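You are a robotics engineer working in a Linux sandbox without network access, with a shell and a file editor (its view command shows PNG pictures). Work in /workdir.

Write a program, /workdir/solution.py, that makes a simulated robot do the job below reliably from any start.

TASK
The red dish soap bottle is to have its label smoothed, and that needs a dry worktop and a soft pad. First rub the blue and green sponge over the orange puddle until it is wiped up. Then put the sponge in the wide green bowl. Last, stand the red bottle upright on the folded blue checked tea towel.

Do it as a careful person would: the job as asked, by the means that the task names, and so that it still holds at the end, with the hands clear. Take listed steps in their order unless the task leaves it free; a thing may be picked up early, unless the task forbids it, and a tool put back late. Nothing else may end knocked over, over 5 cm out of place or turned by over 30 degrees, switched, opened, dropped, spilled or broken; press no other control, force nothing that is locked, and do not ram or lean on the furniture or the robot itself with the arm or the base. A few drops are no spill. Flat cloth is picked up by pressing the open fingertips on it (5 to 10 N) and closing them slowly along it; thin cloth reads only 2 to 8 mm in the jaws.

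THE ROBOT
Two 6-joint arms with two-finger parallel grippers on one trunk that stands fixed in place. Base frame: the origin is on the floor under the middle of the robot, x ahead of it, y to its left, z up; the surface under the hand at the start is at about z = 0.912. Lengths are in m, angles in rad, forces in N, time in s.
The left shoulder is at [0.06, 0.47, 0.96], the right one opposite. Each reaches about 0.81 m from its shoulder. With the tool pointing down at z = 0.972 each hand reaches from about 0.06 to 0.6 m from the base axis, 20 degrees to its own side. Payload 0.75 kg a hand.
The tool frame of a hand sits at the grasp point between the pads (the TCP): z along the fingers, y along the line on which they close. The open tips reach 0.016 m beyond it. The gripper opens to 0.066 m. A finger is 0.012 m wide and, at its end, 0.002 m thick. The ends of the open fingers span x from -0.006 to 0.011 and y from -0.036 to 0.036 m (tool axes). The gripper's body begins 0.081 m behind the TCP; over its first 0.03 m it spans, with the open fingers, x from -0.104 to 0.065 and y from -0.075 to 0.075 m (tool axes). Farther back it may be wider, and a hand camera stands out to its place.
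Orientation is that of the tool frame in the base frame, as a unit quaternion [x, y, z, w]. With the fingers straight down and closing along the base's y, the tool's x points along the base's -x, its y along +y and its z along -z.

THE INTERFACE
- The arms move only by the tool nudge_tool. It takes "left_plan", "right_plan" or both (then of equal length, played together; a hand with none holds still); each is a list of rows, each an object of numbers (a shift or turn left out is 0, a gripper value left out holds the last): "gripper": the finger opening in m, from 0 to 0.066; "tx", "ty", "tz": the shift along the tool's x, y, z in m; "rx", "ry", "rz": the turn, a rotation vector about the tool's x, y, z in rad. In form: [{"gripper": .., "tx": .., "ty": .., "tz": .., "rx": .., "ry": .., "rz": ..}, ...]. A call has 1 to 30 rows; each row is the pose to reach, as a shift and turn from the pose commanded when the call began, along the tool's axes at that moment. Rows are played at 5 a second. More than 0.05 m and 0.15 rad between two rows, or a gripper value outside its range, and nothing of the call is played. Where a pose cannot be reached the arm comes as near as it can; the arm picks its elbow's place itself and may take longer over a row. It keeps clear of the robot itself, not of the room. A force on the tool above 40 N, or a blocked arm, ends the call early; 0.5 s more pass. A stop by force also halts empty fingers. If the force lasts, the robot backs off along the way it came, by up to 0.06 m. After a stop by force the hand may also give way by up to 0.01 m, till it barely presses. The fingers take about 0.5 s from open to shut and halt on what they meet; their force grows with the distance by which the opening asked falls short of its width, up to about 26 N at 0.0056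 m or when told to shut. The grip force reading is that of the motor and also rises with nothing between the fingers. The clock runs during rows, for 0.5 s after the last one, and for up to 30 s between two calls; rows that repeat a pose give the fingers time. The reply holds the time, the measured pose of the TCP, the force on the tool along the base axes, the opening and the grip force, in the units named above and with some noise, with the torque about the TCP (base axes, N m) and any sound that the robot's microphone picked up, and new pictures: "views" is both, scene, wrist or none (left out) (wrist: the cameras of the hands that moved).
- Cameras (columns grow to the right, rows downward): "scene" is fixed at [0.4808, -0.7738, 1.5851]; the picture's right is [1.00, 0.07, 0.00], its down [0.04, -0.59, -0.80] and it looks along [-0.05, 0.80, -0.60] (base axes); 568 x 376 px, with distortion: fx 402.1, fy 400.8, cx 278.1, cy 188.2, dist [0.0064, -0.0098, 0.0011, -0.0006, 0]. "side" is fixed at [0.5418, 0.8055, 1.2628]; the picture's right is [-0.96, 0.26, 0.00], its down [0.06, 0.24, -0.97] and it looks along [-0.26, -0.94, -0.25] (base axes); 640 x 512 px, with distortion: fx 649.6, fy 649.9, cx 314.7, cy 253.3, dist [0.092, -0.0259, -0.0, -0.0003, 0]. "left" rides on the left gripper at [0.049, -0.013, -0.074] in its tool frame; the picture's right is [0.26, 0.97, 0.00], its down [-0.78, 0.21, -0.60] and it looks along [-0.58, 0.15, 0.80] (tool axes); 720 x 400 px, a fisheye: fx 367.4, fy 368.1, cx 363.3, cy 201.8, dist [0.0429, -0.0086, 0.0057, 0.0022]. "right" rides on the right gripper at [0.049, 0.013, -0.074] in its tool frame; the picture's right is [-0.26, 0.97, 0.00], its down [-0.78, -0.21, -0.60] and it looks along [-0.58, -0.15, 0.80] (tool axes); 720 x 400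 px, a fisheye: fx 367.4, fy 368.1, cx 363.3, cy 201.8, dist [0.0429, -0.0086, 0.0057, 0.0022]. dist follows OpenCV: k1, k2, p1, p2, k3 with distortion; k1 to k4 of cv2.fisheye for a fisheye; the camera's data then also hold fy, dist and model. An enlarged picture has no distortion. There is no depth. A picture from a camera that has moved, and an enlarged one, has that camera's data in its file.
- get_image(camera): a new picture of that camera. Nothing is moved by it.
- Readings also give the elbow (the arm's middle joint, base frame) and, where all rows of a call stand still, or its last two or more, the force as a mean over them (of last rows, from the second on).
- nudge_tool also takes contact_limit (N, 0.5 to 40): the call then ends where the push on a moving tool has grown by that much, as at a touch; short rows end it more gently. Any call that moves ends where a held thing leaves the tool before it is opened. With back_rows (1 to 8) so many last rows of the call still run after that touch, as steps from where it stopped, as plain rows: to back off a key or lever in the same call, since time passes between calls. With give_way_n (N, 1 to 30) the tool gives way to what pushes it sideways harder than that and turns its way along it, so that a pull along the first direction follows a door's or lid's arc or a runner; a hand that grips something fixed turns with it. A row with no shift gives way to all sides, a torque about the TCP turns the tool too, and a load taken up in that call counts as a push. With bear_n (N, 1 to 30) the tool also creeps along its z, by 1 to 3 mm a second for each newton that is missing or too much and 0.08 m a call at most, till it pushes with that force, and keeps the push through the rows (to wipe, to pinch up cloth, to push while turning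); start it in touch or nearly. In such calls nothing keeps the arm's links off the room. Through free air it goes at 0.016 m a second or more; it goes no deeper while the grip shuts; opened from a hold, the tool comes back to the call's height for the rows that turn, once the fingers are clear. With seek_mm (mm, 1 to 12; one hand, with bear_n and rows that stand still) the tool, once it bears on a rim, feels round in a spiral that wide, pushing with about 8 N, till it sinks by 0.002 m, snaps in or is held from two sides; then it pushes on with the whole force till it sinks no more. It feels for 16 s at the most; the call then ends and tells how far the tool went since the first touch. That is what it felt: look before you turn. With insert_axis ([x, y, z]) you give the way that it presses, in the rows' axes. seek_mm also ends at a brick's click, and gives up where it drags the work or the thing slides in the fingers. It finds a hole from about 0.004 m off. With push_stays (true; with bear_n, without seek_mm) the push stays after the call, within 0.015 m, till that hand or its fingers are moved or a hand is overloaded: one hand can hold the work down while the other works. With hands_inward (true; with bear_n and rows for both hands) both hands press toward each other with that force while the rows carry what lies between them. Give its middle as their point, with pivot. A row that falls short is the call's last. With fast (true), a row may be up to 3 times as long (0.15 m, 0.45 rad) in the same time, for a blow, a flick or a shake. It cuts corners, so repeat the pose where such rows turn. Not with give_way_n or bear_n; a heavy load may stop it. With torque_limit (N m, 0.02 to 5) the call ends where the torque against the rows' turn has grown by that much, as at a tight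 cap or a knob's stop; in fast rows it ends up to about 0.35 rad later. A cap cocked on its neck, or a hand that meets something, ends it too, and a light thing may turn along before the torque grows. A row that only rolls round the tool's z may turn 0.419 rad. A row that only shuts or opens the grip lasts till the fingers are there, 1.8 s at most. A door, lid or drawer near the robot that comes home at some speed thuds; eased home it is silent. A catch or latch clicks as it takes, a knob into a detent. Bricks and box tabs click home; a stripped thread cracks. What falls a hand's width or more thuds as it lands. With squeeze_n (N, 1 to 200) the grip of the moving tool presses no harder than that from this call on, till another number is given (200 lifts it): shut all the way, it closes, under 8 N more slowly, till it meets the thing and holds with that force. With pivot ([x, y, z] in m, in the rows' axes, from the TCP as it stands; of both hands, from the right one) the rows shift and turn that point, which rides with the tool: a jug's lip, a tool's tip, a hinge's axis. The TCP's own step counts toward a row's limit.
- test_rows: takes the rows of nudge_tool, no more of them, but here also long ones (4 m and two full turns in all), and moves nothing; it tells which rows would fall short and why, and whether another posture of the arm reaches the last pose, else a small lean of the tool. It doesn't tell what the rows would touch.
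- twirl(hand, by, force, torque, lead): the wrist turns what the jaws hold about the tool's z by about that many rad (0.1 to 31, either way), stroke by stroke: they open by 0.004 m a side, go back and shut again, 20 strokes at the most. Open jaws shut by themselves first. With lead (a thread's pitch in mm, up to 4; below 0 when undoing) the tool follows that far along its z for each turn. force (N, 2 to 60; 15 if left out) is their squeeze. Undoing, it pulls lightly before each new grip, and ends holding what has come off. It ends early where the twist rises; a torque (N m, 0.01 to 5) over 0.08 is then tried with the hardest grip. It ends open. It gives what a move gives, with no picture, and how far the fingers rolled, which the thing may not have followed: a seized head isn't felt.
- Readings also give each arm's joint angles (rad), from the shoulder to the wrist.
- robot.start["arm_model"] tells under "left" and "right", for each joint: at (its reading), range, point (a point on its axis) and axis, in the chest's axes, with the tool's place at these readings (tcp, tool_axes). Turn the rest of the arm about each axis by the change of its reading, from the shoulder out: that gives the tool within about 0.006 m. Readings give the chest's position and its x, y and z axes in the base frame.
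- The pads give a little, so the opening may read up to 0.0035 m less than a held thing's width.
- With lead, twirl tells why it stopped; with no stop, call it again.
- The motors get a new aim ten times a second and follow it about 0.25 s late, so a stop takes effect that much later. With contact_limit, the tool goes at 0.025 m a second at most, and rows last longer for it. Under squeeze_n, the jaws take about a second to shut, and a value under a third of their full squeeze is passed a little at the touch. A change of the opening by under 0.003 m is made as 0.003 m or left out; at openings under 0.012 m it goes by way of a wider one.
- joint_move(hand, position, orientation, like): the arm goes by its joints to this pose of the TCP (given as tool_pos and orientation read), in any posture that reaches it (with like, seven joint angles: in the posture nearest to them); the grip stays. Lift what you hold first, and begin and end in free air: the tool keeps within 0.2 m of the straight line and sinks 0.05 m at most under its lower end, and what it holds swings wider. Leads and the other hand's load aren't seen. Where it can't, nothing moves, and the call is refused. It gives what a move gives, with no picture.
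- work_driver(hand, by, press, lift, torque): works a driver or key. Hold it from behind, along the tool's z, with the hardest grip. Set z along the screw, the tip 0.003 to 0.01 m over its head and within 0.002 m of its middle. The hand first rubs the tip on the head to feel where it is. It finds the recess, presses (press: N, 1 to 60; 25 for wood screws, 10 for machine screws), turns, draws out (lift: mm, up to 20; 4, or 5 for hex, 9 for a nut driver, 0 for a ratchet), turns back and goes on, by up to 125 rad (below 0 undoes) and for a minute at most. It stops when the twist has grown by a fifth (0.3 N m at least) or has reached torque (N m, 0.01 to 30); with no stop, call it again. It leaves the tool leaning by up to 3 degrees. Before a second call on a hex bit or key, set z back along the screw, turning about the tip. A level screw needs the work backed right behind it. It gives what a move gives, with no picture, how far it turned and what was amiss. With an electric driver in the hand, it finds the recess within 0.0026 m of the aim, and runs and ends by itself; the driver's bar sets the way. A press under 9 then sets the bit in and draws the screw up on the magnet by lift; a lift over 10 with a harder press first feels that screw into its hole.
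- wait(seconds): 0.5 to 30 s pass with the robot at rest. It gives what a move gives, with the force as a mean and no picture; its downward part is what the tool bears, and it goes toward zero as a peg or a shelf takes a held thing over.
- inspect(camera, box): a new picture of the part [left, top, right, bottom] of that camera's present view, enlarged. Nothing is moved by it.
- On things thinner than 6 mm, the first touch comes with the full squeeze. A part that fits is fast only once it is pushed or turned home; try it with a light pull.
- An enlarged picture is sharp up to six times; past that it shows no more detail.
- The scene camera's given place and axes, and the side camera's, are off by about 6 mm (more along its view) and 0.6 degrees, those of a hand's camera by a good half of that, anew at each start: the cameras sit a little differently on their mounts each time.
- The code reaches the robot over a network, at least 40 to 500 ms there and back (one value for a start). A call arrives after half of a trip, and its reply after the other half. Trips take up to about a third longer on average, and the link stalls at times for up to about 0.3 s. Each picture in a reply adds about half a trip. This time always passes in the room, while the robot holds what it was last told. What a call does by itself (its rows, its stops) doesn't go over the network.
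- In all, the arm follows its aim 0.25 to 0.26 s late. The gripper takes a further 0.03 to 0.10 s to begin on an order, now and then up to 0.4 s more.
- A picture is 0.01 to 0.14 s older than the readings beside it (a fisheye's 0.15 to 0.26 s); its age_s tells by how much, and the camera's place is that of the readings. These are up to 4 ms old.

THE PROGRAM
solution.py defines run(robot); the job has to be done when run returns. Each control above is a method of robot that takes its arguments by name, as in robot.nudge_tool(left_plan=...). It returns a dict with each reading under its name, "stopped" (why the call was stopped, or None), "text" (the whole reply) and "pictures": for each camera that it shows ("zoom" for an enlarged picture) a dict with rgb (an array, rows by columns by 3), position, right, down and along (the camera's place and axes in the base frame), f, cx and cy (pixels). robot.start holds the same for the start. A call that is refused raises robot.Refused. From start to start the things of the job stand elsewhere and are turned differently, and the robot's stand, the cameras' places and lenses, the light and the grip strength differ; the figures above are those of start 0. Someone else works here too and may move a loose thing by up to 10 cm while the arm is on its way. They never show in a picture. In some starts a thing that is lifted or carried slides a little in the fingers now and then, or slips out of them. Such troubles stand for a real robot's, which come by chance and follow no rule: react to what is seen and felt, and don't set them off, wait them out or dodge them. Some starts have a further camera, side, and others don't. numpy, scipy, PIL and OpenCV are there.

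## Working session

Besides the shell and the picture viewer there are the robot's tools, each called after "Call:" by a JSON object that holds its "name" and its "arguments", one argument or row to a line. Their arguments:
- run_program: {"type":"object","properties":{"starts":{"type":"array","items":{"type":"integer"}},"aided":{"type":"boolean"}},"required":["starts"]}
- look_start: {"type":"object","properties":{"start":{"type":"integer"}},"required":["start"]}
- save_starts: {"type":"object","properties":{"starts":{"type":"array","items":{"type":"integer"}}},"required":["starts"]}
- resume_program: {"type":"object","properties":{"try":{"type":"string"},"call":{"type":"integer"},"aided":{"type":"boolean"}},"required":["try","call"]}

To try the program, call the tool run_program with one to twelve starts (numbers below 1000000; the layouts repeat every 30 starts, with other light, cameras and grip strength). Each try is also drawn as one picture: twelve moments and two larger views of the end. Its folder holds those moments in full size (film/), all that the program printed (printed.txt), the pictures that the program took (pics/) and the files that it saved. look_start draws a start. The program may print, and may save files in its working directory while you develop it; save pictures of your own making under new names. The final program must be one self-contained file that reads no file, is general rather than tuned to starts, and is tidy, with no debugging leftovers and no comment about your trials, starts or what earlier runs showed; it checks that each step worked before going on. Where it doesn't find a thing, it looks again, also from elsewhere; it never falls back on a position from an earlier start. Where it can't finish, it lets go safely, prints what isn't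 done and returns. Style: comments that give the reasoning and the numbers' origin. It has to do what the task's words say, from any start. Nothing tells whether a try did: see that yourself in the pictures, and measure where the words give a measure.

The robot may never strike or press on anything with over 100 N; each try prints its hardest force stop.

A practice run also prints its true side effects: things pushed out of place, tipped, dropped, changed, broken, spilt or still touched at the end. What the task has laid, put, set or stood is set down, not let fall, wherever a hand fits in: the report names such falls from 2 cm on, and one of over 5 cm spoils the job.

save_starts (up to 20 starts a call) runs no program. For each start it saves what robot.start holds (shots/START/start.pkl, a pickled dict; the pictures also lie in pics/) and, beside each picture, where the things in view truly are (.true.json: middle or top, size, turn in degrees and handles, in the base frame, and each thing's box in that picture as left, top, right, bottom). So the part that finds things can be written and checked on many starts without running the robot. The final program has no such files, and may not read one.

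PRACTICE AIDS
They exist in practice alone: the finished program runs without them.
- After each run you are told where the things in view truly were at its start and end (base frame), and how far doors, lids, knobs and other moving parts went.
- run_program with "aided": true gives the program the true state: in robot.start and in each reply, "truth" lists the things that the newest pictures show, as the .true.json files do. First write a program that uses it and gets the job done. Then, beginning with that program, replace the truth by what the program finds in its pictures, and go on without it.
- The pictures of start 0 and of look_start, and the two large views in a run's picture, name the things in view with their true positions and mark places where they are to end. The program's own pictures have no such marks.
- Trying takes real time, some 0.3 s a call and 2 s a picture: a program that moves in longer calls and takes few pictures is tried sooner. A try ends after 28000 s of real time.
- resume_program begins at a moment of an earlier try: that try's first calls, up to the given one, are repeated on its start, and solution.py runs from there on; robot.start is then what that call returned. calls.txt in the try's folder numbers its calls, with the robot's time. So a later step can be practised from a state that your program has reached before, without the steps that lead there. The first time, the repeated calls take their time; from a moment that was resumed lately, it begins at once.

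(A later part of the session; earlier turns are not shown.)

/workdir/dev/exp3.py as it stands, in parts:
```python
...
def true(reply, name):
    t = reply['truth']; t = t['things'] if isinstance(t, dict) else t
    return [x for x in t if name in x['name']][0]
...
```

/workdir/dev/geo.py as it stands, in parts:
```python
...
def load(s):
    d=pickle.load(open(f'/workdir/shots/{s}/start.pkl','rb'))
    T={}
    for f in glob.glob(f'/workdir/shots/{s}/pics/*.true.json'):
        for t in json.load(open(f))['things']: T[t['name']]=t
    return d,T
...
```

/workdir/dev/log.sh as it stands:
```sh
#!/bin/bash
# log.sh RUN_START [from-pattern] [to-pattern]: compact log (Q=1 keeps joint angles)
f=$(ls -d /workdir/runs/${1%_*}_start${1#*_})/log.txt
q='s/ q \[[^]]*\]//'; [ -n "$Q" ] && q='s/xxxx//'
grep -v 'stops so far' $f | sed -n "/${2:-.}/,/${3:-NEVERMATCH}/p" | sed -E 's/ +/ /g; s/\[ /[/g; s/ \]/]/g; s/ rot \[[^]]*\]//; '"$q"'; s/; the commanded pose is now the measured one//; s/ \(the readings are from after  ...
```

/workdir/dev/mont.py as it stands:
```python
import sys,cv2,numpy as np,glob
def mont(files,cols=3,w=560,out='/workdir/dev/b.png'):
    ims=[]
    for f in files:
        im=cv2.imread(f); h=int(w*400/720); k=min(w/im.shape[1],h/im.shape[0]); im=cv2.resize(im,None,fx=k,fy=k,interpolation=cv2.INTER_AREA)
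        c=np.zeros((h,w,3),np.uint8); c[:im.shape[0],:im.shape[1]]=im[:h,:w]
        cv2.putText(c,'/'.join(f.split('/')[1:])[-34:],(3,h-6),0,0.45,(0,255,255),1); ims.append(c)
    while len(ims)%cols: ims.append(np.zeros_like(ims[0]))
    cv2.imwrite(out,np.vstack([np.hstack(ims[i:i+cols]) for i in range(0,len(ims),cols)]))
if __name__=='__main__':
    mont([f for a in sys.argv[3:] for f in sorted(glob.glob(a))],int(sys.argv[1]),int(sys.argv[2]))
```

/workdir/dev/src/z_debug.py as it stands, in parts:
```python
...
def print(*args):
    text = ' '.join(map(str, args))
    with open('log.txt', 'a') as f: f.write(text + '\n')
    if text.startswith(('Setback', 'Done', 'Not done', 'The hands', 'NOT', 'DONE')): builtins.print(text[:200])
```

```bash
cd /workdir && W=230 dev/log.sh 015_21 "standing the" | cut -c1-230 | tail -n 150
```

```text
 [150.8 l] p [0.6061 0.0098 1.1209] err [1.3 1.8 -0.1] F [0.1, 1.3, 1.3] w 0.066 g 0.0 
 [152.8 l] p [0.5472 0.0607 1.1031] err [5.9 -3.6 -35.4] F [5.1, -3.8, -5.9] w 0.066 g 0.0 {'swing': 1}
TEXT time: 152.8 | left_tool_pos: [0.5472, 0.0607, 1.1031] | left_orientation: [0.309, 0.845, -0.149, 0.411] | left_wrist_force: [5.1, -3.8, -5.9] | left_moment: [-0.26, -0.18, -0.01] | left_gripper_width: 0.066 | left_grasp_force
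 [156.2 l] p [0.2454 0.2407 1.1677] err [-4.3 3.1 5.7] F [8.9, -8.1, 9.1] w 0.066 g 0.1 
bottle by scene [0.6133 0.0033 0.912] yaw -16.6 fit 0.80
towel by scene [0.522 0.296 0.912] yaw 84.0 fit 0.88
bowl by scene [0.6522 -0.1598 0.912] fit 0.98
plan right [0.6133 0.0033] -> [0.558 0.06] 2.85 r 0.728 -> 0.727
 [160.8 r] p [0.5029 -0.0923 1.11] err [1.3 -0. -4.5] F [-10.9, -9.5, -3.7] w 0.066 g 0.1 
cap [0.6154 0.011 0.9006] yaw -31.9 lean [-2.2 -1.5] fit 0.92
 [163.3 r] p [0.5165 -0.0661 1.0995] err [1.2 -0.5 -3.4] F [2.1, 2.9, 7.0] w 0.066 g 0.0 {'swing': 1}
 [164.9 r] p [0.5457 -0.0381 1.093] err [0.5 1. -9.9] F [-13.5, -12.8, -1.5] w 0.066 g 0.1 
cap [0.6077 0.0278 0.903] yaw -35.1 lean [-1.7 -1.6] fit 0.77
 back 0.09 miss [-12.8 13.6 3.6]
 [167.4 r] p [0.5751 0.01 1.104] err [0.1 1.6 -1.3] F [-17.3, -15.6, -2.1] w 0.066 g 0.0 
cap [0.6097 0.0225 0.9043] yaw -45.9 lean [-2.3 -1.5] fit 0.81
 back 0.04 miss [-2.4 -4.9 -1.5]
 [169.2 r] p [0.6067 0.0319 1.1056] err [0.1 -0.6 -1.] F [-21.2, -19.1, -3.7] w 0.066 g 0.0 
cap [0.6106 0.0215 0.9051] yaw -50.9 lean [-2.1 -1.4] fit 0.68
 back 0.0 miss [-1.7 -1.5 0.2]
 [171.5 r] p [0.6082 0.031 1.1063] err [1.5 -0.9 0.7] F [-13.8, -14.6, -0.6] w 0.0267 g 32.7 
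plan right [0.6082 0.031] -> [0.582 0.06] 2.91 r 0.743 -> 0.744
 [173.0 r] p [0.608 0.0312 1.1061] err [-0.2 0.2 -0.2] F [9.7, 10.6, 0.0] w 0.0267 g 32.5 
 [175.0 r] p [0.6103 0.0337 1.1271] err [0.2 1. -7.2] F [-12.5, -12.9, -14.3] w 0.0267 g 33.1 
 [176.4 r] p [0.6115 0.0324 1.1353] err [0.7 -0.9 1.] F [-11.5, -8.2, -10.5] w 0.0267 g 32.4 
 [178.0 r] p [0.5831 0.0616 1.1321] err [-0.4 0.1 -2.2] F [16.0, 13.4, 0.3] w 0.0267 g 32.9 
towel by scene [0.522 0.3 0.912] yaw 84.0 fit 0.69
 [180.0 r] p [0.5824 0.062 1.1239] err [-0.7 0.4 4.6] F [5.2, 3.7, 3.1] w 0.0267 g 33.0 
 [182.6 r] p [0.5809 0.0598 1.1083] err [-1.5 -2.2 -15.6] F [5.6, 4.3, 2.2] w 0.0267 g 33.6 {'bear_n': 5}
 [184.4 r] p [0.5796 0.0608 1.1104] err [-1.3 1. 2.1] F [2.1, 3.6, 1.3] w 0.0657 g 0.0 
 [186.3 r] p [0.5248 0.0047 1.091] err [4.1 4.9 -38.9] F [0.3, 1.9, -8.1] w 0.0657 g 0.0 {'swing': 1}
TEXT time: 186.3 | left_tool_pos: [0.2431, 0.2423, 1.168] | left_orientation: [0.429, 0.9, -0.033, 0.077] | left_wrist_force: [3.0, -3.3, 1.3] | left_moment: [-0.06, 0.03, -0.02] | left_gripper_width: 0.066 | left_grasp_force: 0.1
 [189.9 r] p [0.2497 -0.2463 1.1702] err [-5. -4.6 8.2] F [5.0, 3.6, 1.2] w 0.0657 g 0.1 
bottle by scene [0.5916 0.036 0.912] yaw -38.0 fit 0.81
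towel by scene [0.522 0.296 0.912] yaw 84.0 fit 0.86
bowl by scene [0.6522 -0.1597 0.912] fit 1.00
plan right [0.5916 0.036] -> [0.566 0.06] 2.56 r 0.734 -> 0.733
 [194.6 r] p [0.4838 -0.0639 1.1128] err [-1.3 1.5 -1.7] F [-13.2, -12.1, -6.2] w 0.0657 g 0.1 
cap [0.5939 0.0434 0.9008] yaw -29.1 lean [-2.1 -1.6] fit 0.82
 [197.1 r] p [0.4986 -0.0382 1.0991] err [0.9 0.1 -4.] F [3.3, 1.6, 6.9] w 0.0657 g 0.0 {'swing': 1}
 [198.7 r] p [0.5273 -0.009 1.0929] err [1.2 1.2 -10.2] F [-12.9, -13.9, -1.2] w 0.0657 g 0.0 
cap [0.5857 0.06 0.9024] yaw -31.8 lean [-1.6 -1.7] fit 0.79
 back 0.09 miss [-12.3 13.9 3.6]
 [201.2 r] p [0.553 0.0411 1.1042] err [-1. 1.9 -0.5] F [-15.2, -18.6, -2.4] w 0.0657 g 0.1 
cap [0.5879 0.0552 0.9039] yaw -43.7 lean [-2.1 -1.7] fit 0.82
 back 0.04 miss [-1.8 -5.8 -1.3]
 [203.1 r] p [0.5855 0.0641 1.1059] err [1.4 -0.7 -0.3] F [-21.1, -21.3, -3.6] w 0.0657 g 0.0 
cap [0.5883 0.0545 0.9045] yaw -51.7 lean [-1.8 -1.4] fit 0.75
 back 0.0 miss [-0.9 -0.7 -0.7]
 [205.2 r] p [0.5863 0.0633 1.1056] err [0.8 -0.8 -0.3] F [-16.3, -17.1, -0.5] w 0.0266 g 33.0 
plan right [0.5863 0.0633] -> [0.59 0.06] 3.03 r 0.749 -> 0.750
 [206.7 r] p [0.586 0.0635 1.1055] err [-0.3 0.2 -0.1] F [3.9, 3.9, -4.0] w 0.0266 g 32.6 
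 [208.7 r] p [0.5865 0.0662 1.1279] err [-1. 1.6 -5.7] F [-6.4, -16.5, -9.9] w 0.0266 g 32.6 
 [209.9 r] p [0.5873 0.065 1.1353] err [-0.6 0.1 1.7] F [-5.6, -17.4, -9.3] w 0.0266 g 33.5 
 [211.1 r] p [0.5925 0.0596 1.1294] err [1.3 -1.5 -4.2] F [5.9, 17.5, -4.5] w 0.0266 g 33.7 
towel by scene [0.522 0.3 0.912] yaw 84.0 fit 0.74
 [213.0 r] p [0.5922 0.0608 1.1245] err [-0.3 1.2 5.9] F [2.2, 4.3, 1.4] w 0.0266 g 32.5 
 [215.6 r] p [0.5901 0.0599 1.1092] err [-2.1 -0.9 -15.3] F [2.7, 1.4, 1.4] w 0.0266 g 32.2 {'bear_n': 5}
 [217.4 r] p [0.5901 0.0599 1.1111] err [0. 0. 1.9] F [4.1, 4.2, 2.4] w 0.0655 g 0.0 
 [219.4 r] p [0.5356 0.0048 1.0898] err [5. 5.3 -40.8] F [0.7, -0.2, -10.1] w 0.0655 g 0.0 {'swing': 1}
TEXT time: 219.4 | left_tool_pos: [0.2426, 0.2431, 1.1691] | left_orientation: [0.429, 0.899, -0.034, 0.079] | left_wrist_force: [1.1, -1.2, 0.2] | left_moment: [0.02, -0.01, -0.02] | left_gripper_width: 0.066 | left_grasp_force: 
 [223.0 r] p [0.2506 -0.2457 1.1703] err [-4.1 -4. 8.3] F [9.3, 9.2, 9.3] w 0.0655 g 0.2 
bottle by scene [0.5997 0.0358 0.912] yaw 134.7 fit 0.82
towel by scene [0.522 0.296 0.912] yaw 84.0 fit 0.87
bowl by scene [0.6523 -0.1599 0.912] fit 1.00
plan right [0.5997 0.0358] -> [0.574 0.06] 2.74 r 0.740 -> 0.738
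 [227.7 r] p [0.4915 -0.0667 1.1097] err [-1. -2. -4.8] F [-14.1, -12.5, -5.5] w 0.0655 g 0.0 
cap [0.6029 0.0448 0.9006] yaw 128.2 lean [-1.9 -1.7] fit 0.81
 [230.2 r] p [0.5067 -0.0366 1.0996] err [0.9 0.3 -3.3] F [1.4, 3.0, 6.5] w 0.0655 g 0.1 {'swing': 1}
 [231.8 r] p [0.5354 -0.0087 1.092] err [0.9 0.3 -10.9] F [-14.3, -14.4, -2.3] w 0.0655 g 0.0 
cap [0.5933 0.0614 0.9023] yaw 125.5 lean [-1.3 -1.6] fit 0.79
 back 0.09 miss [-13.1 14.7 3.6]
 [234.2 r] p [0.5636 0.0405 1.1042] err [1.8 0.7 -0.5] F [-17.1, -17.5, -2.7] w 0.0655 g 0.1 
cap [0.5959 0.0569 0.9039] yaw 126.0 lean [-1.7 -1.7] fit 0.80
 back 0.04 miss [-2. -2.8 -2.4]
 [236.1 r] p [0.5912 0.0646 1.1041] err [-0.8 -0.6 -2.1] F [-21.2, -20.8, -2.3] w 0.0655 g 0.1 
cap [0.5963 0.0542 0.9048] yaw 129.4 lean [-2. -1.4] fit 0.79
 back 0.0 miss [-2.9 -2.7 0.9]
 [237.6 r] p [0.5944 0.0631 1.1075] err [0.8 -0.3 0.3] F [-20.1, -19.0, -2.8] w 0.0655 g 0.1 
cap [0.5975 0.055 0.9048] yaw 127.5 lean [-1.8 -1.6] fit 0.73
 back 0.0 miss [0.4 0.5 -0.]
 [239.7 r] p [0.5945 0.0635 1.1078] err [0.1 0.4 0.3] F [-22.2, -18.5, -0.7] w 0.0267 g 32.8 
plan right [0.5945 0.0635] -> [0.598 0.06] 4.20 r 0.755 -> 0.755
 [241.1 r] p [0.5943 0.0635 1.1077] err [-0.2 0. -0.1] F [-0.9, -0.1, -2.8] w 0.0267 g 32.9 
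 [243.1 r] p [0.5954 0.0653 1.1269] err [0.3 1.2 -8.9] F [-12.9, -10.7, -13.7] w 0.0267 g 32.9 
 [244.5 r] p [0.5966 0.064 1.14] err [0.8 -0.8 4.2] F [-20.4, -10.5, -12.8] w 0.0267 g 33.0 
 [245.8 r] p [0.5994 0.0601 1.1349] err [0. -1.2 -0.9] F [17.0, 8.7, -1.5] w 0.0267 g 33.4 
towel by scene [0.522 0.3 0.912] yaw 84.0 fit 0.76
 [247.9 r] p [0.5996 0.0596 1.1219] err [0.2 -0.5 1.1] F [16.7, 9.2, -0.1] w 0.0267 g 33.3 
 [250.5 r] p [0.5992 0.0571 1.1082] err [-0.4 -2.5 -13.7] F [9.7, 8.2, 3.4] w 0.0267 g 33.0 {'bear_n': 5}
 [252.3 r] p [0.599 0.0571 1.1084] err [-0.2 0. 0.2] F [11.5, 9.2, 3.5] w 0.0657 g 0.0 
 [254.3 r] p [0.5413 0.0049 1.0877] err [3.8 6.3 -40.8] F [-1.9, -0.8, -9.9] w 0.0657 g 0.1 {'swing': 1}
TEXT time: 254.3 | left_tool_pos: [0.2424, 0.2435, 1.1698] | left_orientation: [0.429, 0.899, -0.034, 0.079] | left_wrist_force: [1.4, 0.0, 0.3] | left_moment: [0.02, 0.01, -0.02] | left_gripper_width: 0.066 | left_grasp_force: 0.
 [257.9 r] p [0.2494 -0.2447 1.1704] err [-5.3 -3. 8.4] F [9.8, 9.4, 8.8] w 0.0657 g 0.1 
bottle by scene [0.4919 -0.1375 0.912] yaw 129.1 fit 0.40
bottle by side None
bottle by left None
bottle by right None
towel by scene [0.522 0.296 0.912] yaw 84.0 fit 0.88
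bowl by scene [0.6524 -0.1598 0.912] fit 1.00
plan right [0.4919 -0.1375] -> [0.502 0.012] 2.91 r 0.545 -> 0.654
 [262.8 r] p [0.3748 -0.2303 1.1126] err [-0.6 -3.1 -1.9] F [-0.1, -0.4, 9.0] w 0.0657 g 0.0 
cap [0.4715 -0.1298 0.8938] yaw 128.8 lean [-1.2 0.] fit 0.31
Setback: the bottle isn't where it was.
 [266.7 r] p [0.2544 -0.2404 1.1624] err [-0.3 1.3 0.4] F [-5.9, -8.7, -11.9] w 0.0657 g 0.2 
bottle by scene [0.4921 -0.1377 0.912] yaw -46.5 fit 0.39
bottle by side None
bottle by left None
bottle by right None
towel by scene [0.522 0.296 0.912] yaw 84.0 fit 0.88
bowl by scene [0.6524 -0.1597 0.912] fit 0.98
plan right [0.4921 -0.1377] -> [0.502 0.012] 2.91 r 0.545 -> 0.654
 [271.4 r] p [0.3738 -0.2274 1.1125] err [-1.8 -0.1 -2.] F [-1.3, 0.9, 7.9] w 0.0657 g 0.0 
cap [0.4699 -0.1291 0.8936] yaw -50.3 lean [-1.3 0.2] fit 0.32
Setback: the bottle isn't where it was.
 [275.1 r] p [0.2566 -0.2424 1.1634] err [1.9 -0.7 1.4] F [-7.1, -9.5, -13.9] w 0.0657 g 0.0 
bottle by scene [0.492 -0.1373 0.912] yaw 129.2 fit 0.39
bottle by side None
bottle by left None
bottle by right None
towel by scene [0.522 0.296 0.912] yaw 84.0 fit 0.88
bowl by scene [0.6524 -0.1597 0.912] fit 1.00
plan right [0.492 -0.1373] -> [0.502 0.012] 2.91 r 0.545 -> 0.654
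 [279.9 r] p [0.3751 -0.2285 1.1095] err [-0.5 -1.5 -5.] F [-1.4, 2.0, 7.8] w 0.0657 g 0.1 
cap [0.4644 -0.1312 0.8921] yaw 127.0 lean [-0.5 0.9] fit 0.31
Setback: the bottle isn't where it was.
 [283.6 r] p [0.2543 -0.24 1.1634] err [-0.4 1.7 1.4] F [-6.0, -8.0, -13.5] w 0.0657 g 0.1 
bottle by scene [0.4919 -0.1374 0.912] yaw 128.8 fit 0.40
bottle by side None
bottle by left None
bottle by right None
towel by scene [0.522 0.296 0.912] yaw 84.0 fit 0.88
bowl by scene [0.6524 -0.1597 0.912] fit 1.00
plan right [0.4919 -0.1374] -> [0.502 0.012] 2.91 r 0.545 -> 0.654
 [288.5 r] p [0.3743 -0.2295 1.1106] err [-1.1 -2.4 -3.9] F [0.1, 1.6, 8.2] w 0.0657 g 0.0 
cap [0.4687 -0.1284 0.8925] yaw 128.5 lean [-0.5 0.3] fit 0.28
Setback: the bottle isn't where it was.
 [292.2 r] p [0.255 -0.2401 1.1653] err [0.3 1.6 3.3] F [-3.7, -8.0, -10.3] w 0.0657 g 0.1 
bottle by scene [0.492 -0.1377 0.912] yaw -47.2 fit 0.40
bottle by side None
bottle by left None
bottle by right None
towel by scene [0.522 0.296 0.912] yaw 84.0 fit 0.88
bowl by scene [0.6524 -0.1597 0.912] fit 1.00
plan right [0.492 -0.1377] -> [0.502 0.012] 2.91 r 0.545 -> 0.654
 [296.9 r] p [0.3728 -0.227 1.1101] err [-2.7 0.3 -4.4] F [-0.9, 1.7, 8.7] w 0.0657 g 0.0 
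cap [0.4667 -0.1285 0.8929] yaw -49.1 lean [-0.5 0.2] fit 0.30
Setback: the bottle isn't where it was.
 [300.7 r] p [0.2569 -0.2438 1.165] err [2.2 -2.1 3.] F [-5.9, -8.9, -13.8] w 0.0657 g 0.1 
Not done (6 attempts failed): standing the bottle on the towel.
```

```bash
cd /workdir && W=230 dev/log.sh 015_29 "putting" "standing the"; cat runs/015_start29/printed.txt | tail -20; ls runs/015_start29 runs/015_start29/pics | head -150
```

```text
===== putting the sponge in the bowl
bowl by scene [0.6074 -0.2135 0.912] fit 0.98
bottle by scene [0.5981 -0.0408 0.912] yaw 9.1 fit 0.69
 travel right route 1 gap 0.030 wanted 0.027
 [67.9 r] p [0.4355 -0.2925 0.9679] err [-0.7 1.2 2.5] F [-11.1, -3.8, -1.3] w 0.039 g 5.2 
bowl by scene [0.607 -0.2133 0.912] fit 0.98
 [69.6 r] p [0.4373 -0.2928 1.0049] err [1.1 0.9 -2.5] F [1.3, 1.1, -9.0] w 0.039 g 4.9 
 [72.6 r] p [0.5715 -0.2319 1.0079] err [0.3 -1.4 0.5] F [-16.8, -8.5, -5.5] w 0.039 g 4.6 
bowl by scene [0.6069 -0.2144 0.912] fit 0.97
 [74.8 r] p [0.6076 -0.2164 0.9761] err [0.7 -2. 0.7] F [-18.2, -9.7, -2.6] w 0.039 g 4.6 
 [76.3 r] p [0.6062 -0.2164 0.9625] err [-1.4 0. 0.1] F [-0.2, -0.4, 6.5] w 0.0391 g 5.2 
 [78.5 r] p [0.6065 -0.2172 0.9621] err [0.3 -0.8 -0.4] F [6.7, 2.4, 2.4] w 0.066 g 0.1 
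 [80.3 r] p [0.609 -0.214 0.99] err [1.4 2.4 2.6] F [-11.2, -5.4, -7.1] w 0.066 g 0.1 
 [82.1 r] p [0.6099 -0.2135 0.9926] err [0.9 0.5 2.6] F [-1.1, 0.3, -1.9] w 0.0408 g 5.4 stopped in row 4: the held thing left the tool 
 [83.9 r] p [0.6067 -0.2168 0.9617] err [-0.9 -0.4 -3.7] F [18.8, 10.2, 2.3] w 0.0394 g 5.6 
 [85.6 r] p [0.6062 -0.2172 0.9602] err [-0.5 -0.4 -1.5] F [17.6, 8.9, 2.3] w 0.066 g 0.2 
 [87.4 r] p [0.6098 -0.2155 0.9891] err [2.2 0.9 1.7] F [-4.5, -0.5, -7.8] w 0.066 g 0.0 
 [89.5 r] p [0.6102 -0.2158 0.9911] err [0.4 -0.3 2.] F [-0.2, 0.6, -4.0] w 0.0394 g 6.5 
 [91.1 r] p [0.606 -0.2176 0.9654] err [-1.6 -1.2 -3.] F [16.4, 8.5, 2.5] w 0.0394 g 5.8 
 [92.9 r] p [0.606 -0.2176 0.9656] err [0. 0. 0.2] F [9.8, 4.3, 0.6] w 0.066 g 0.1 
 [94.4 r] p [0.6091 -0.2164 0.9874] err [1.5 0. 0.] F [-3.0, -1.4, -7.4] w 0.066 g 0.0 
 [96.2 r] p [0.6095 -0.2161 0.9904] err [0.4 0.3 3.] F [-5.0, -2.8, -7.5] w 0.0391 g 5.0 
 [97.8 r] p [0.6062 -0.2176 0.9683] err [-1.4 -1.2 -2.1] F [18.5, 8.1, 4.6] w 0.0391 g 5.5 
 [99.5 r] p [0.6058 -0.218 0.9668] err [-0.4 -0.4 -1.5] F [17.8, 7.1, 2.7] w 0.066 g 0.0 
 [101.7 r] p [0.5827 -0.2279 1.0311] err [1.7 1. -0.2] F [7.4, 2.3, -5.6] w 0.066 g 0.1 
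 [105.1 r] p [0.2542 -0.2485 1.1691] err [-6.6 -1.4 7.1] F [2.2, -0.8, -8.6] w 0.066 g 0.1 
bowl by scene [0.6086 -0.2105 0.912] fit 0.95
blue in bowl scene 0.0
blue in bowl side 0.0
blue in bowl left 0.0
blue in bowl right 0.0
Setback: the sponge isn't in the bowl.
bowl by scene [0.6083 -0.2108 0.912] fit 0.95
blue in bowl scene 0.0
blue in bowl side 0.0
blue in bowl left 0.0
blue in bowl right 0.0
bottle by scene [0.598 -0.0409 0.912] yaw 9.0 fit 0.67
bowl by scene [0.6084 -0.211 0.912] fit 0.95
sponge by scene None
sponge by side None
sponge by left [0.5088 -0.2811 0.912] yaw 110.8 fit 0.38
sponge by right [0.5719 -0.0494 0.912] yaw 141.9 fit 0.31
sponge by scene None
sponge by side None
sponge by left [0.5091 -0.2784 0.912] yaw 106.7 fit 0.38
sponge by right [0.5718 -0.05 0.912] yaw 140.8 fit 0.29
grasp Grasp(flip=3.141592653589793, side=-1, tilt=np.float64(0.4886921905584123), along=0.012) 41.67319231067229
 [114.5 r] p [0.4767 -0.2202 1.0515] err [0.9 1.1 -3.8] F [-13.7, -12.4, -6.3] w 0.066 g 0.0 
sponge first [0.476 -0.2565 0.9167] yaw 12.2 lean [-1.8 -0.7] fit 0.36
Setback: the sponge isn't where it was.
 [120.1 r] p [0.2607 -0.2472 1.1631] err [-0.1 -0.1 1.1] F [1.5, 0.1, -9.0] w 0.066 g 0.1 
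bowl by scene [0.6085 -0.2106 0.912] fit 0.95
blue in bowl scene 0.0
blue in bowl side 0.0
blue in bowl left 0.0
blue in bowl right 0.0
bottle by scene [0.5981 -0.0409 0.912] yaw 8.7 fit 0.69
bowl by scene [0.6084 -0.2109 0.912] fit 0.95
sponge by scene None
sponge by side [0.2813 0.6432 0.912] yaw 125.5 fit 0.46
sponge by left [0.5092 -0.2791 0.912] yaw 106.9 fit 0.41
sponge by right [0.5813 -0.0488 0.912] yaw 145.4 fit 0.34
sponge by scene None
sponge by side [0.2814 0.6452 0.912] yaw 130.1 fit 0.46
sponge by left [0.5087 -0.2769 0.912] yaw 106.4 fit 0.39
sponge by right [0.581 -0.0487 0.912] yaw 144.9 fit 0.34
Setback: the sponge is out of reach.
bowl by scene [0.6085 -0.2106 0.912] fit 0.98
blue in bowl scene 0.0
blue in bowl side 0.0
blue in bowl left 0.0
blue in bowl right 0.0
bottle by scene [0.598 -0.041 0.912] yaw 9.0 fit 0.69
bowl by scene [0.6084 -0.2108 0.912] fit 0.93
sponge by scene None
sponge by side None
sponge by left [0.5077 -0.2733 0.912] yaw 104.0 fit 0.34
sponge by right [0.5811 -0.0477 0.912] yaw 146.0 fit 0.33
sponge by scene None
sponge by side None
sponge by left [0.5074 -0.2732 0.912] yaw 104.5 fit 0.33
sponge by right [0.5809 -0.047 0.912] yaw 146.8 fit 0.31
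grasp Grasp(flip=0.0, side=1, tilt=np.float64(0.4886921905584123), along=-0.012) 42.860830288797175
 [130.2 r] p [0.5216 -0.3643 1.0513] err [1. 0.2 -4.] F [-17.0, 1.4, -6.5] w 0.066 g 0.0 
sponge first [0.4993 -0.2832 0.917] yaw 114.7 lean [2.1 -3.6] fit 0.27
Setback: the sponge isn't where it was.
 [134.2 r] p [0.2579 -0.2451 1.1631] err [-2.9 2. 1.1] F [-5.3, -8.0, -11.9] w 0.066 g 0.1 
bowl by scene [0.6084 -0.2109 0.912] fit 0.98
blue in bowl scene 0.0
blue in bowl side 0.0
blue in bowl left 0.0
blue in bowl right 0.0
bottle by scene [0.5981 -0.0408 0.912] yaw 7.0 fit 0.69
bowl by scene [0.6083 -0.2109 0.912] fit 0.95
sponge by scene None
sponge by side None
sponge by left [0.5078 -0.2742 0.912] yaw 104.5 fit 0.32
sponge by right [0.3763 -0.3157 0.912] yaw 50.8 fit 0.36
sponge by scene None
sponge by side None
sponge by left [0.5091 -0.278 0.912] yaw 106.1 fit 0.39
sponge by right [0.3763 -0.3156 0.912] yaw 50.9 fit 0.36
grasp Grasp(flip=3.141592653589793, side=-1, tilt=np.float64(0.4886921905584123), along=0.012) 41.57325007544812
 [142.8 r] p [0.481 -0.2164 1.0523] err [-0.1 -0.7 -3.] F [-15.1, -13.8, -7.1] w 0.066 g 0.0 
sponge first [0.4643 -0.2723 0.9133] yaw 98.0 lean [-0.6 -1.6] fit 0.42
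Setback: the sponge isn't where it was.
 [148.5 r] p [0.2607 -0.2479 1.1618] err [-0.1 -0.8 -0.2] F [1.4, -0.3, -8.2] w 0.066 g 0.0 
bowl by scene [0.6082 -0.2108 0.912] fit 0.93
blue in bowl scene 0.0
blue in bowl side 0.0
blue in bowl left 0.0
blue in bowl right 0.0
bottle by scene [0.5981 -0.0408 0.912] yaw 8.2 fit 0.69
bowl by scene [0.6082 -0.2108 0.912] fit 0.93
sponge by scene None
sponge by side [0.2819 0.6284 0.912] yaw 122.0 fit 0.41
sponge by left [0.5085 -0.2739 0.912] yaw 103.9 fit 0.38
sponge by right [0.5843 -0.0494 0.912] yaw 144.4 fit 0.34
sponge by scene None
sponge by side [0.2828 0.6299 0.912] yaw 119.8 fit 0.44
sponge by left [0.5084 -0.2739 0.912] yaw 104.7 fit 0.35
sponge by right [0.3778 -0.3187 0.912] yaw 49.1 fit 0.36
Setback: the sponge is out of reach.
Not done (6 attempts failed): putting the sponge in the bowl; standing the bottle on the towel.
Setback: the sponge isn't in the bowl.
Setback: the sponge isn't where it was.
Setback: the sponge is out of reach.
Setback: the sponge isn't where it was.
Setback: the sponge isn't where it was.
Setback: the sponge is out of reach.
Not done (6 attempts failed): putting the sponge in the bowl; standing the bottle on the towel.
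runs/015_start29:
calls.txt
dbg_01_puddle.jpg
dbg_02_puddle.jpg
dbg_03_sponge.jpg
dbg_04_sponge.jpg
dbg_05_sponge.jpg
dbg_06_sponge.jpg
dbg_07_dirt.jpg
dbg_08_dirt.jpg
dbg_09_dirt.jpg
dbg_10_inbowl.jpg
dbg_11_inbowl.jpg
dbg_12_inbowl.jpg
dbg_13_inbowl.jpg
dbg_14_inbowl.jpg
dbg_15_inbowl.jpg
dbg_16_inbowl.jpg
dbg_17_inbowl.jpg
dbg_18_sponge.jpg
dbg_19_inbowl.jpg
dbg_20_inbowl.jpg
dbg_21_inbowl.jpg
dbg_22_inbowl.jpg
dbg_23_inbowl.jpg
dbg_24_inbowl.jpg
dbg_25_inbowl.jpg
dbg_26_inbowl.jpg
dbg_27_sponge.jpg
dbg_28_inbowl.jpg
dbg_29_inbowl.jpg
dbg_30_inbowl.jpg
dbg_31_inbowl.jpg
dbg_32_sponge.jpg
dbg_33_inbowl.jpg
dbg_34_inbowl.jpg
dbg_35_inbowl.jpg
dbg_36_inbowl.jpg
film
film.png
log.txt
pics
printed.txt
solution.py

runs/015_start29/pics:
000_left.json
000_left.png
000_right.json
000_right.png
000_scene.json
000_scene.png
000_side.json
000_side.png
004_scene.json
004_scene.png
005_scene.json
005_scene.png
006_scene.json
006_scene.png
007_scene.json
007_scene.png
008_side.json
008_side.png
010_right.json
010_right.png
012_right.json
012_right.png
015_scene.json
015_scene.png
016_scene.json
016_scene.png
017_scene.json
017_scene.png
019_right.json
019_right.png
023_right.json
023_right.png
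025_right.json
025_right.png
028_right.json
028_right.png
031_scene.json
031_scene.png
032_scene.json
032_scene.png
042_left.json
042_left.png
043_right.json
043_right.png
049_scene.json
049_scene.png
050_side.json
050_side.png
051_left.json
051_left.png
052_scene.json
052_scene.png
053_scene.json
053_scene.png
055_scene.json
055_scene.png
058_scene.json
058_scene.png
059_right.json
059_right.png
061_right.json
061_right.png
083_scene.json
083_scene.png
084_scene.json
084_scene.png
085_side.json
085_side.png
086_left.json
086_left.png
087_right.json
087_right.png
088_scene.json
088_scene.png
089_scene.json
089_scene.png
090_scene.json
090_scene.png
091_side.json
091_side.png
092_left.json
092_left.png
093_right.json
093_right.png
094_scene.json
094_scene.png
095_scene.json
095_scene.png
096_scene.json
096_scene.png
097_side.json
097_side.png
098_left.json
098_left.png
099_right.json
099_right.png
100_scene.json
100_scene.png
101_side.json
101_side.png
102_left.json
102_left.png
103_right.json
103_right.png
```

```bash
cd /workdir && python3 dev/mont.py 2 720 runs/015_start29/pics/028_right.png runs/015_start29/pics/043_right.png runs/015_start29/pics/059_right.png runs/015_start29/pics/061_right.png runs/015_start29/pics/087_right.png runs/015_start29/pics/083_scene.png; W=200 dev/log.sh 015_29 "wiping" "putting"; cat runs/015_start29/calls.txt | sed -n 55,85p
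```

```text
===== wiping up the puddle
bottle by scene [0.598 -0.041 0.912] yaw 9.1 fit 0.66
bowl by scene [0.6073 -0.2134 0.912] fit 0.98
sponge by scene [0.4278 -0.234 0.912] yaw 64.5 fit 0.94
grasp Grasp(flip=0.0, side=1, tilt=np.float64(0.4886921905584123), along=0.0) -0.11636328742044441
 [17.2 r] p [0.3826 -0.3037 1.0528] err [-2.4 -2. -2.5] F [-0.9, 1.4, 6.7] w 0.066 g 0.1 
sponge first [0.4117 -0.2704 0.9161] yaw 65.2 lean [-1.4 -0.9] fit 1.00
grasp Grasp(flip=0.0, side=1, tilt=np.float64(0.4886921905584123), along=0.0) -0.0790118150252809
 [18.9 r] p [0.3688 -0.3352 1.0595] err [1.3 0. -0.8] F [11.4, 5.0, 3.2] w 0.066 g 0.1 
 [20.9 r] p [0.3831 -0.2992 1.0104] err [-2.5 -0.5 0.7] F [0.4, -0.7, 5.8] w 0.066 g 0.1 
sponge 0.07 miss [2. 3.9 -1.7] [0.4118 -0.2677 0.9151] yaw 65.1 lean [-1.8 -1.2] fit 1.00
 [22.6 r] p [0.3962 -0.2753 0.9789] err [0.8 0.1 -0.4] F [0.1, -1.3, 6.4] w 0.066 g 0.0 
sponge 0.041 miss [-0.1 2. 0.8] [0.412 -0.2655 0.9154] yaw 65.4 lean [-1.7 -0.8] fit 1.00
 [28.3 r] p [0.4258 -0.2701 0.9462] err [2.1 0.4 2.1] F [-8.8, -4.7, 1.8] w 0.066 g 0.0 
sponge in [0.0008 0.0011 0.0057] [0.4262 -0.2687 0.9138] yaw 64.1 lean [-1.4 -1.] fit 0.93
 [30.2 r] p [0.4269 -0.2692 0.9474] err [1.1 0.9 1.2] F [-8.8, -4.1, 0.3] w 0.0394 g 5.0 
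 [31.8 r] p [0.4261 -0.2697 0.9613] err [-0.8 -0.5 -4.1] F [1.2, 0.4, -9.4] w 0.039 g 5.4 
bottle by scene [0.5979 -0.0411 0.912] yaw 9.3 fit 0.69
bowl by scene [0.6071 -0.2132 0.912] fit 0.93
lanes 47.984023727510476 0.0 91 0.008878265949670457
 travel right route 1 gap 0.024 wanted 0.022
 [34.7 r] p [0.4116 -0.137 0.9685] err [0.2 0.5 3.1] F [-9.1, -10.6, -3.0] w 0.039 g 4.2 
 [36.5 r] p [0.4102 -0.1387 0.9465] err [-1.2 -1.2 2.1] F [0.6, 1.4, 9.8] w 0.0394 g 5.8 
 [43.0 r] p [0.4093 -0.0527 0.9442] err [2.7 1.8 -0.2] F [13.0, 12.7, 5.1] w 0.0396 g 6.2 
 [49.6 r] p [0.355 -0.0668 0.9465] err [3.2 -3.2 2.1] F [-3.6, -11.6, 2.1] w 0.0394 g 5.3 
 [56.2 r] p [0.4628 -0.0697 0.9429] err [-10.2 9.1 -1.5] F [8.5, 13.4, 6.4] w 0.0396 g 6.0 
 [57.1 r] p [0.4757 -0.0808 0.9458] err [2.7 -2. 1.4] F [-7.4, -2.9, -1.3] w 0.0394 g 6.3 
 [58.7 r] p [0.4779 -0.0842 0.9558] err [2.2 -3.4 -9.6] F [-4.9, -3.2, -7.4] w 0.039 g 5.0 
 [60.1 r] p [0.4759 -0.0811 0.9589] err [0.2 -0.3 -6.5] F [7.2, 5.5, -3.8] w 0.039 g 4.8 
 [61.2 r] p [0.4757 -0.0804 0.9668] err [0. 0.4 1.4] F [7.6, 9.4, -2.2] w 0.039 g 4.7 
 [64.1 r] p [0.3266 -0.1747 0.9689] err [-0.9 -1.6 3.5] F [9.4, 10.1, -0.7] w 0.039 g 4.1 
dirt scene 1.0 0.03200344
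dirt side 0.6780219780219781 0.01915569
dirt left 1.0 0.021425538
===== putting the sponge in the bowl
55 78.5 s nudge_tool
56 80.3 s nudge_tool
57 82.1 s nudge_tool
58 83.9 s nudge_tool
59 85.6 s nudge_tool
60 87.4 s nudge_tool
61 89.5 s nudge_tool
62 91.1 s nudge_tool
63 92.9 s nudge_tool
64 94.4 s nudge_tool
65 96.2 s nudge_tool
66 97.8 s nudge_tool
67 99.5 s nudge_tool
68 101.7 s nudge_tool
69 105.1 s nudge_tool
70 105.1 s get_image
71 105.3 s get_image
72 105.4 s get_image
73 105.5 s get_image
74 105.6 s get_image
75 105.8 s get_image
76 106.0 s get_image
77 106.2 s get_image
78 106.5 s get_image
79 106.6 s get_image
80 106.7 s get_image
81 106.8 s get_image
82 107.1 s get_image
83 107.3 s get_image
84 107.5 s get_image
85 107.8 s get_image
```

View /workdir/dev/b.png

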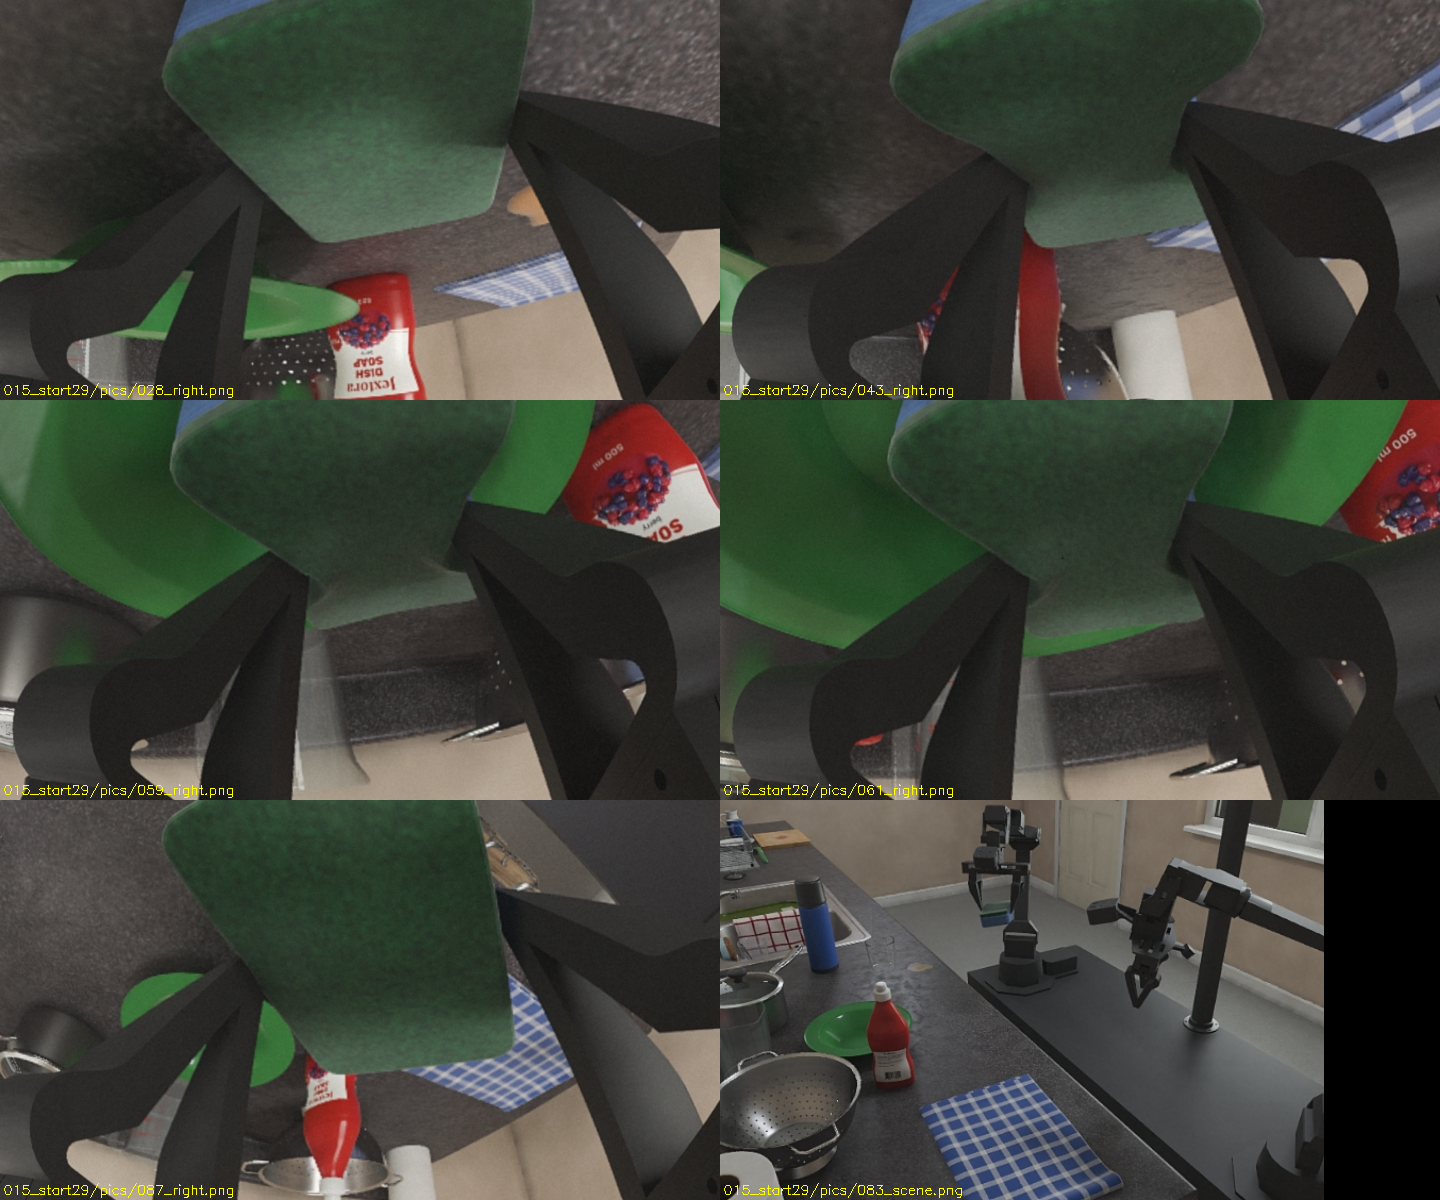

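```bash
cd /workdir && cat dev/probe.py; cat dev/geo.py | head -60; python3 - <<'E'
import json,glob
for s in (0,8,29,21):
    f=glob.glob(f'shots/{s}/pics/*scene*.true.json')[0]
    d=json.load(open(f))
    items=d if isinstance(d,list) else d.get('things',d)
    for t in (items if isinstance(items,list) else items.items()):
        if 'sponge' in str(t) or 'bottle' in str(t): print(s,t)
E
cat runs/015_start29/pics/087_right.json
```

```text
def bare_arm(robot, side):
    arm = Arm.__new__(Arm); arm.robot, arm.side, arm.shoulder, arm.lag = robot, side, SHOULDER[side], np.zeros(3)
    arm.update(robot.start); return arm


class Probe:
    def __init__(self, robot, side, lag):
        self.arm = arm = bare_arm(robot, side); self.robot = robot
        self.cmd = arm.shifted(arm.position, arm.axes, np.array(lag)); self.q0 = np.array(arm.angles)[[0, 1, 3, 5]]; self.c = np.r_[lag, 0.0]
    def step(self, d, n=2, hold=1):
        arm = self.arm; d = np.array(d, float); rows = []; p0, a0 = self.cmd
        for k in list(range(1, n + 1)) + [n] * hold:
            p, a = arm.shifted(p0, a0, d[:3] * k / n)
            a2 = from_vector(level(arm.heading_to(p) + np.pi / 2) * d[3] * k / n) @ a; p = p + HAND * (a2 - a)[:, 2]; a = a2
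            rows.append(dict(zip(("tx", "ty", "tz", "rx", "ry", "rz"), map(float, [*(p - p0) @ a0, *to_vector(a0.T @ a)]))))
        r = self.robot.nudge_tool(**{arm.side + '_plan': rows}); arm.update(r); self.cmd = (p, a); self.c += d
        q = (np.array(arm.angles)[[0, 1, 3, 5]] - self.q0) * [-1 if arm.side == 'left' else 1, 1, 1, 1]
        if r['stopped']: self.cmd = (arm.position, arm.axes); self.c = q.copy()
        F = np.array(r[arm.side + '_wrist_force']); h = level(arm.heading_to(arm.position))
        print(f"d {d} moved {(q * 1000).round()} lag {((self.c - q) * 1000).round()} D {apart(arm.position, arm.shoulder):.4f} z {arm.position[2]:.4f} Fr {F @ h:.1f} Fz {F[2]:.1f} M {np.array(r[arm.side + '_moment']) @ np.cross(UP, h):.2f} w {arm.opening} {(r['stopped'] or '')[:20]}")
        return r


import pickle,json,glob,numpy as np,cv2
from scipy.spatial.transform import Rotation as Rot
def load(s):
    d=pickle.load(open(f'/workdir/shots/{s}/start.pkl','rb'))
    T={}
    for f in glob.glob(f'/workdir/shots/{s}/pics/*.true.json'):
        for t in json.load(open(f))['things']: T[t['name']]=t
    return d,T
class Cam:
    def __init__(s,p):
        s.rgb=p.get('rgb'); s.pos=np.array(p['position'],float)
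        s.R=np.array([p['right'],p['down'],p['along']],float).T
        u,_,vt=np.linalg.svd(s.R); s.R=u@vt
        s.K=np.array([[p['f'],0,p['cx']],[0,p.get('fy',p['f']),p['cy']],[0,0,1.]])
        s.dist=np.array(p.get('dist',[0]*5),float); s.fish=p.get('model')=='fisheye'
    def project(s,P):
        Q=(np.atleast_2d(P)-s.pos)@s.R
        if s.fish:
            r=np.hypot(Q[:,0],Q[:,1]); th=np.arctan2(r,Q[:,2]); k=s.dist
            d=th*(1+k[0]*th**2+k[1]*th**4+k[2]*th**6+k[3]*th**8)
            xy=Q[:,:2]*(d/np.maximum(r,1e-9))[:,None]
        else:
            x,y=Q[:,0]/Q[:,2],Q[:,1]/Q[:,2]; k1,k2,p1,p2,k3=s.dist; r2=x*x+y*y
            g=1+k1*r2+k2*r2**2+k3*r2**3
            xy=np.c_[x*g+2*p1*x*y+p2*(r2+2*x*x),y*g+p1*(r2+2*y*y)+2*p2*x*y]
        return xy*[s.K[0,0],s.K[1,1]]+s.K[:2,2]
    def rays(s,uv):
        uv=np.atleast_2d(np.asarray(uv,float)).reshape(-1,1,2)
        xy=(cv2.fisheye.undistortPoints(uv,s.K,s.dist) if s.fish else cv2.undistortPoints(uv,s.K,s.dist)).reshape(-1,2)
        v=np.c_[xy,np.ones(len(xy))]; return (v/np.linalg.norm(v,axis=1)[:,None])@s.R.T
    def onplane(s,uv,z):
        r=s.rays(uv); return s.pos+r*((z-s.pos[2])/r[:,2])[:,None]
def ortho(c,z=0.912,x0=0.15,x1=0.95,y0=-0.7,y1=0.55,res=0.002):
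    xs=np.arange(x1,x0,-res); ys=np.arange(y1,y0,-res)
    X,Y=np.meshgrid(xs,ys,indexing='ij'); P=np.c_[X.ravel(),Y.ravel(),np.full(X.size,z)]
    uv=c.project(P).astype(np.float32).reshape(X.shape+(2,))
    return cv2.remap(c.rgb,uv[...,0],uv[...,1],cv2.INTER_LINEAR)
0 {'name': 'block sponge', 'centre': [0.28, -0.316, 0.928], 'corners': [[0.321, -0.281, 0.941], [0.263, -0.265, 0.915], [0.239, -0.351, 0.915], [0.297, -0.367, 0.915]], 'top_z': 0.944, 'box': [158, 293, 213, 351]}
0 {'name': 'dish soap squeeze bottle', 'centre': [0.483, 0.019, 1.024], 'size': [0.078, 0.05, 0.225], 'yaw': -1.0, 'tilt': 0, 'foot_top_z': [0.912, 1.137], 'box': [283, 139, 317, 223]}
8 {'name': 'block sponge', 'centre': [0.406, -0.136, 0.928], 'corners': [[0.457, -0.118, 0.941], [0.409, -0.082, 0.915], [0.355, -0.154, 0.915], [0.403, -0.19, 0.929]], 'top_z': 0.944, 'box': [214, 270, 255, 310]}
8 {'name': 'dish soap squeeze bottle', 'centre': [0.58, 0.028, 1.024], 'size': [0.078, 0.05, 0.225], 'yaw': 15.0, 'tilt': 0, 'foot_top_z': [0.912, 1.137], 'box': [270, 166, 300, 249]}
29 {'name': 'block sponge', 'centre': [0.413, -0.264, 0.928], 'corners': [[0.459, -0.237, 0.929], [0.406, -0.211, 0.915], [0.366, -0.291, 0.915], [0.42, -0.317, 0.915]], 'top_z': 0.944, 'box': [189, 185, 217, 214]}
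29 {'name': 'dish soap squeeze bottle', 'centre': [0.585, -0.072, 1.024], 'size': [0.078, 0.05, 0.225], 'yaw': -21.0, 'tilt': 0, 'foot_top_z': [0.912, 1.137], 'box': [138, 171, 183, 272]}
21 {'name': 'block sponge', 'centre': [0.433, -0.231, 0.928], 'corners': [[0.486, -0.243, 0.941], [0.464, -0.187, 0.915], [0.38, -0.219, 0.915], [0.402, -0.275, 0.915]], 'top_z': 0.944, 'box': [257, 297, 310, 353]}
21 {'name': 'dish soap squeeze bottle', 'centre': [0.629, 0.053, 1.024], 'size': [0.078, 0.05, 0.225], 'yaw': -40.0, 'tilt': 0, 'foot_top_z': [0.912, 1.137], 'box': [296, 137, 330, 214]}
{"position": [0.2028, -0.2833, 1.233], "right": [-0.5555, 0.8311, 0.0264], "down": [0.5852, 0.3683, 0.7224], "along": [0.5907, 0.4167, -0.691], "f": 367.4, "cx": 363.3, "cy": 201.8, "fy": 368.1, "dist": [0.0429, -0.0086, 0.0057, 0.0022], "model": "fisheye", "age_s": 0.221}
```

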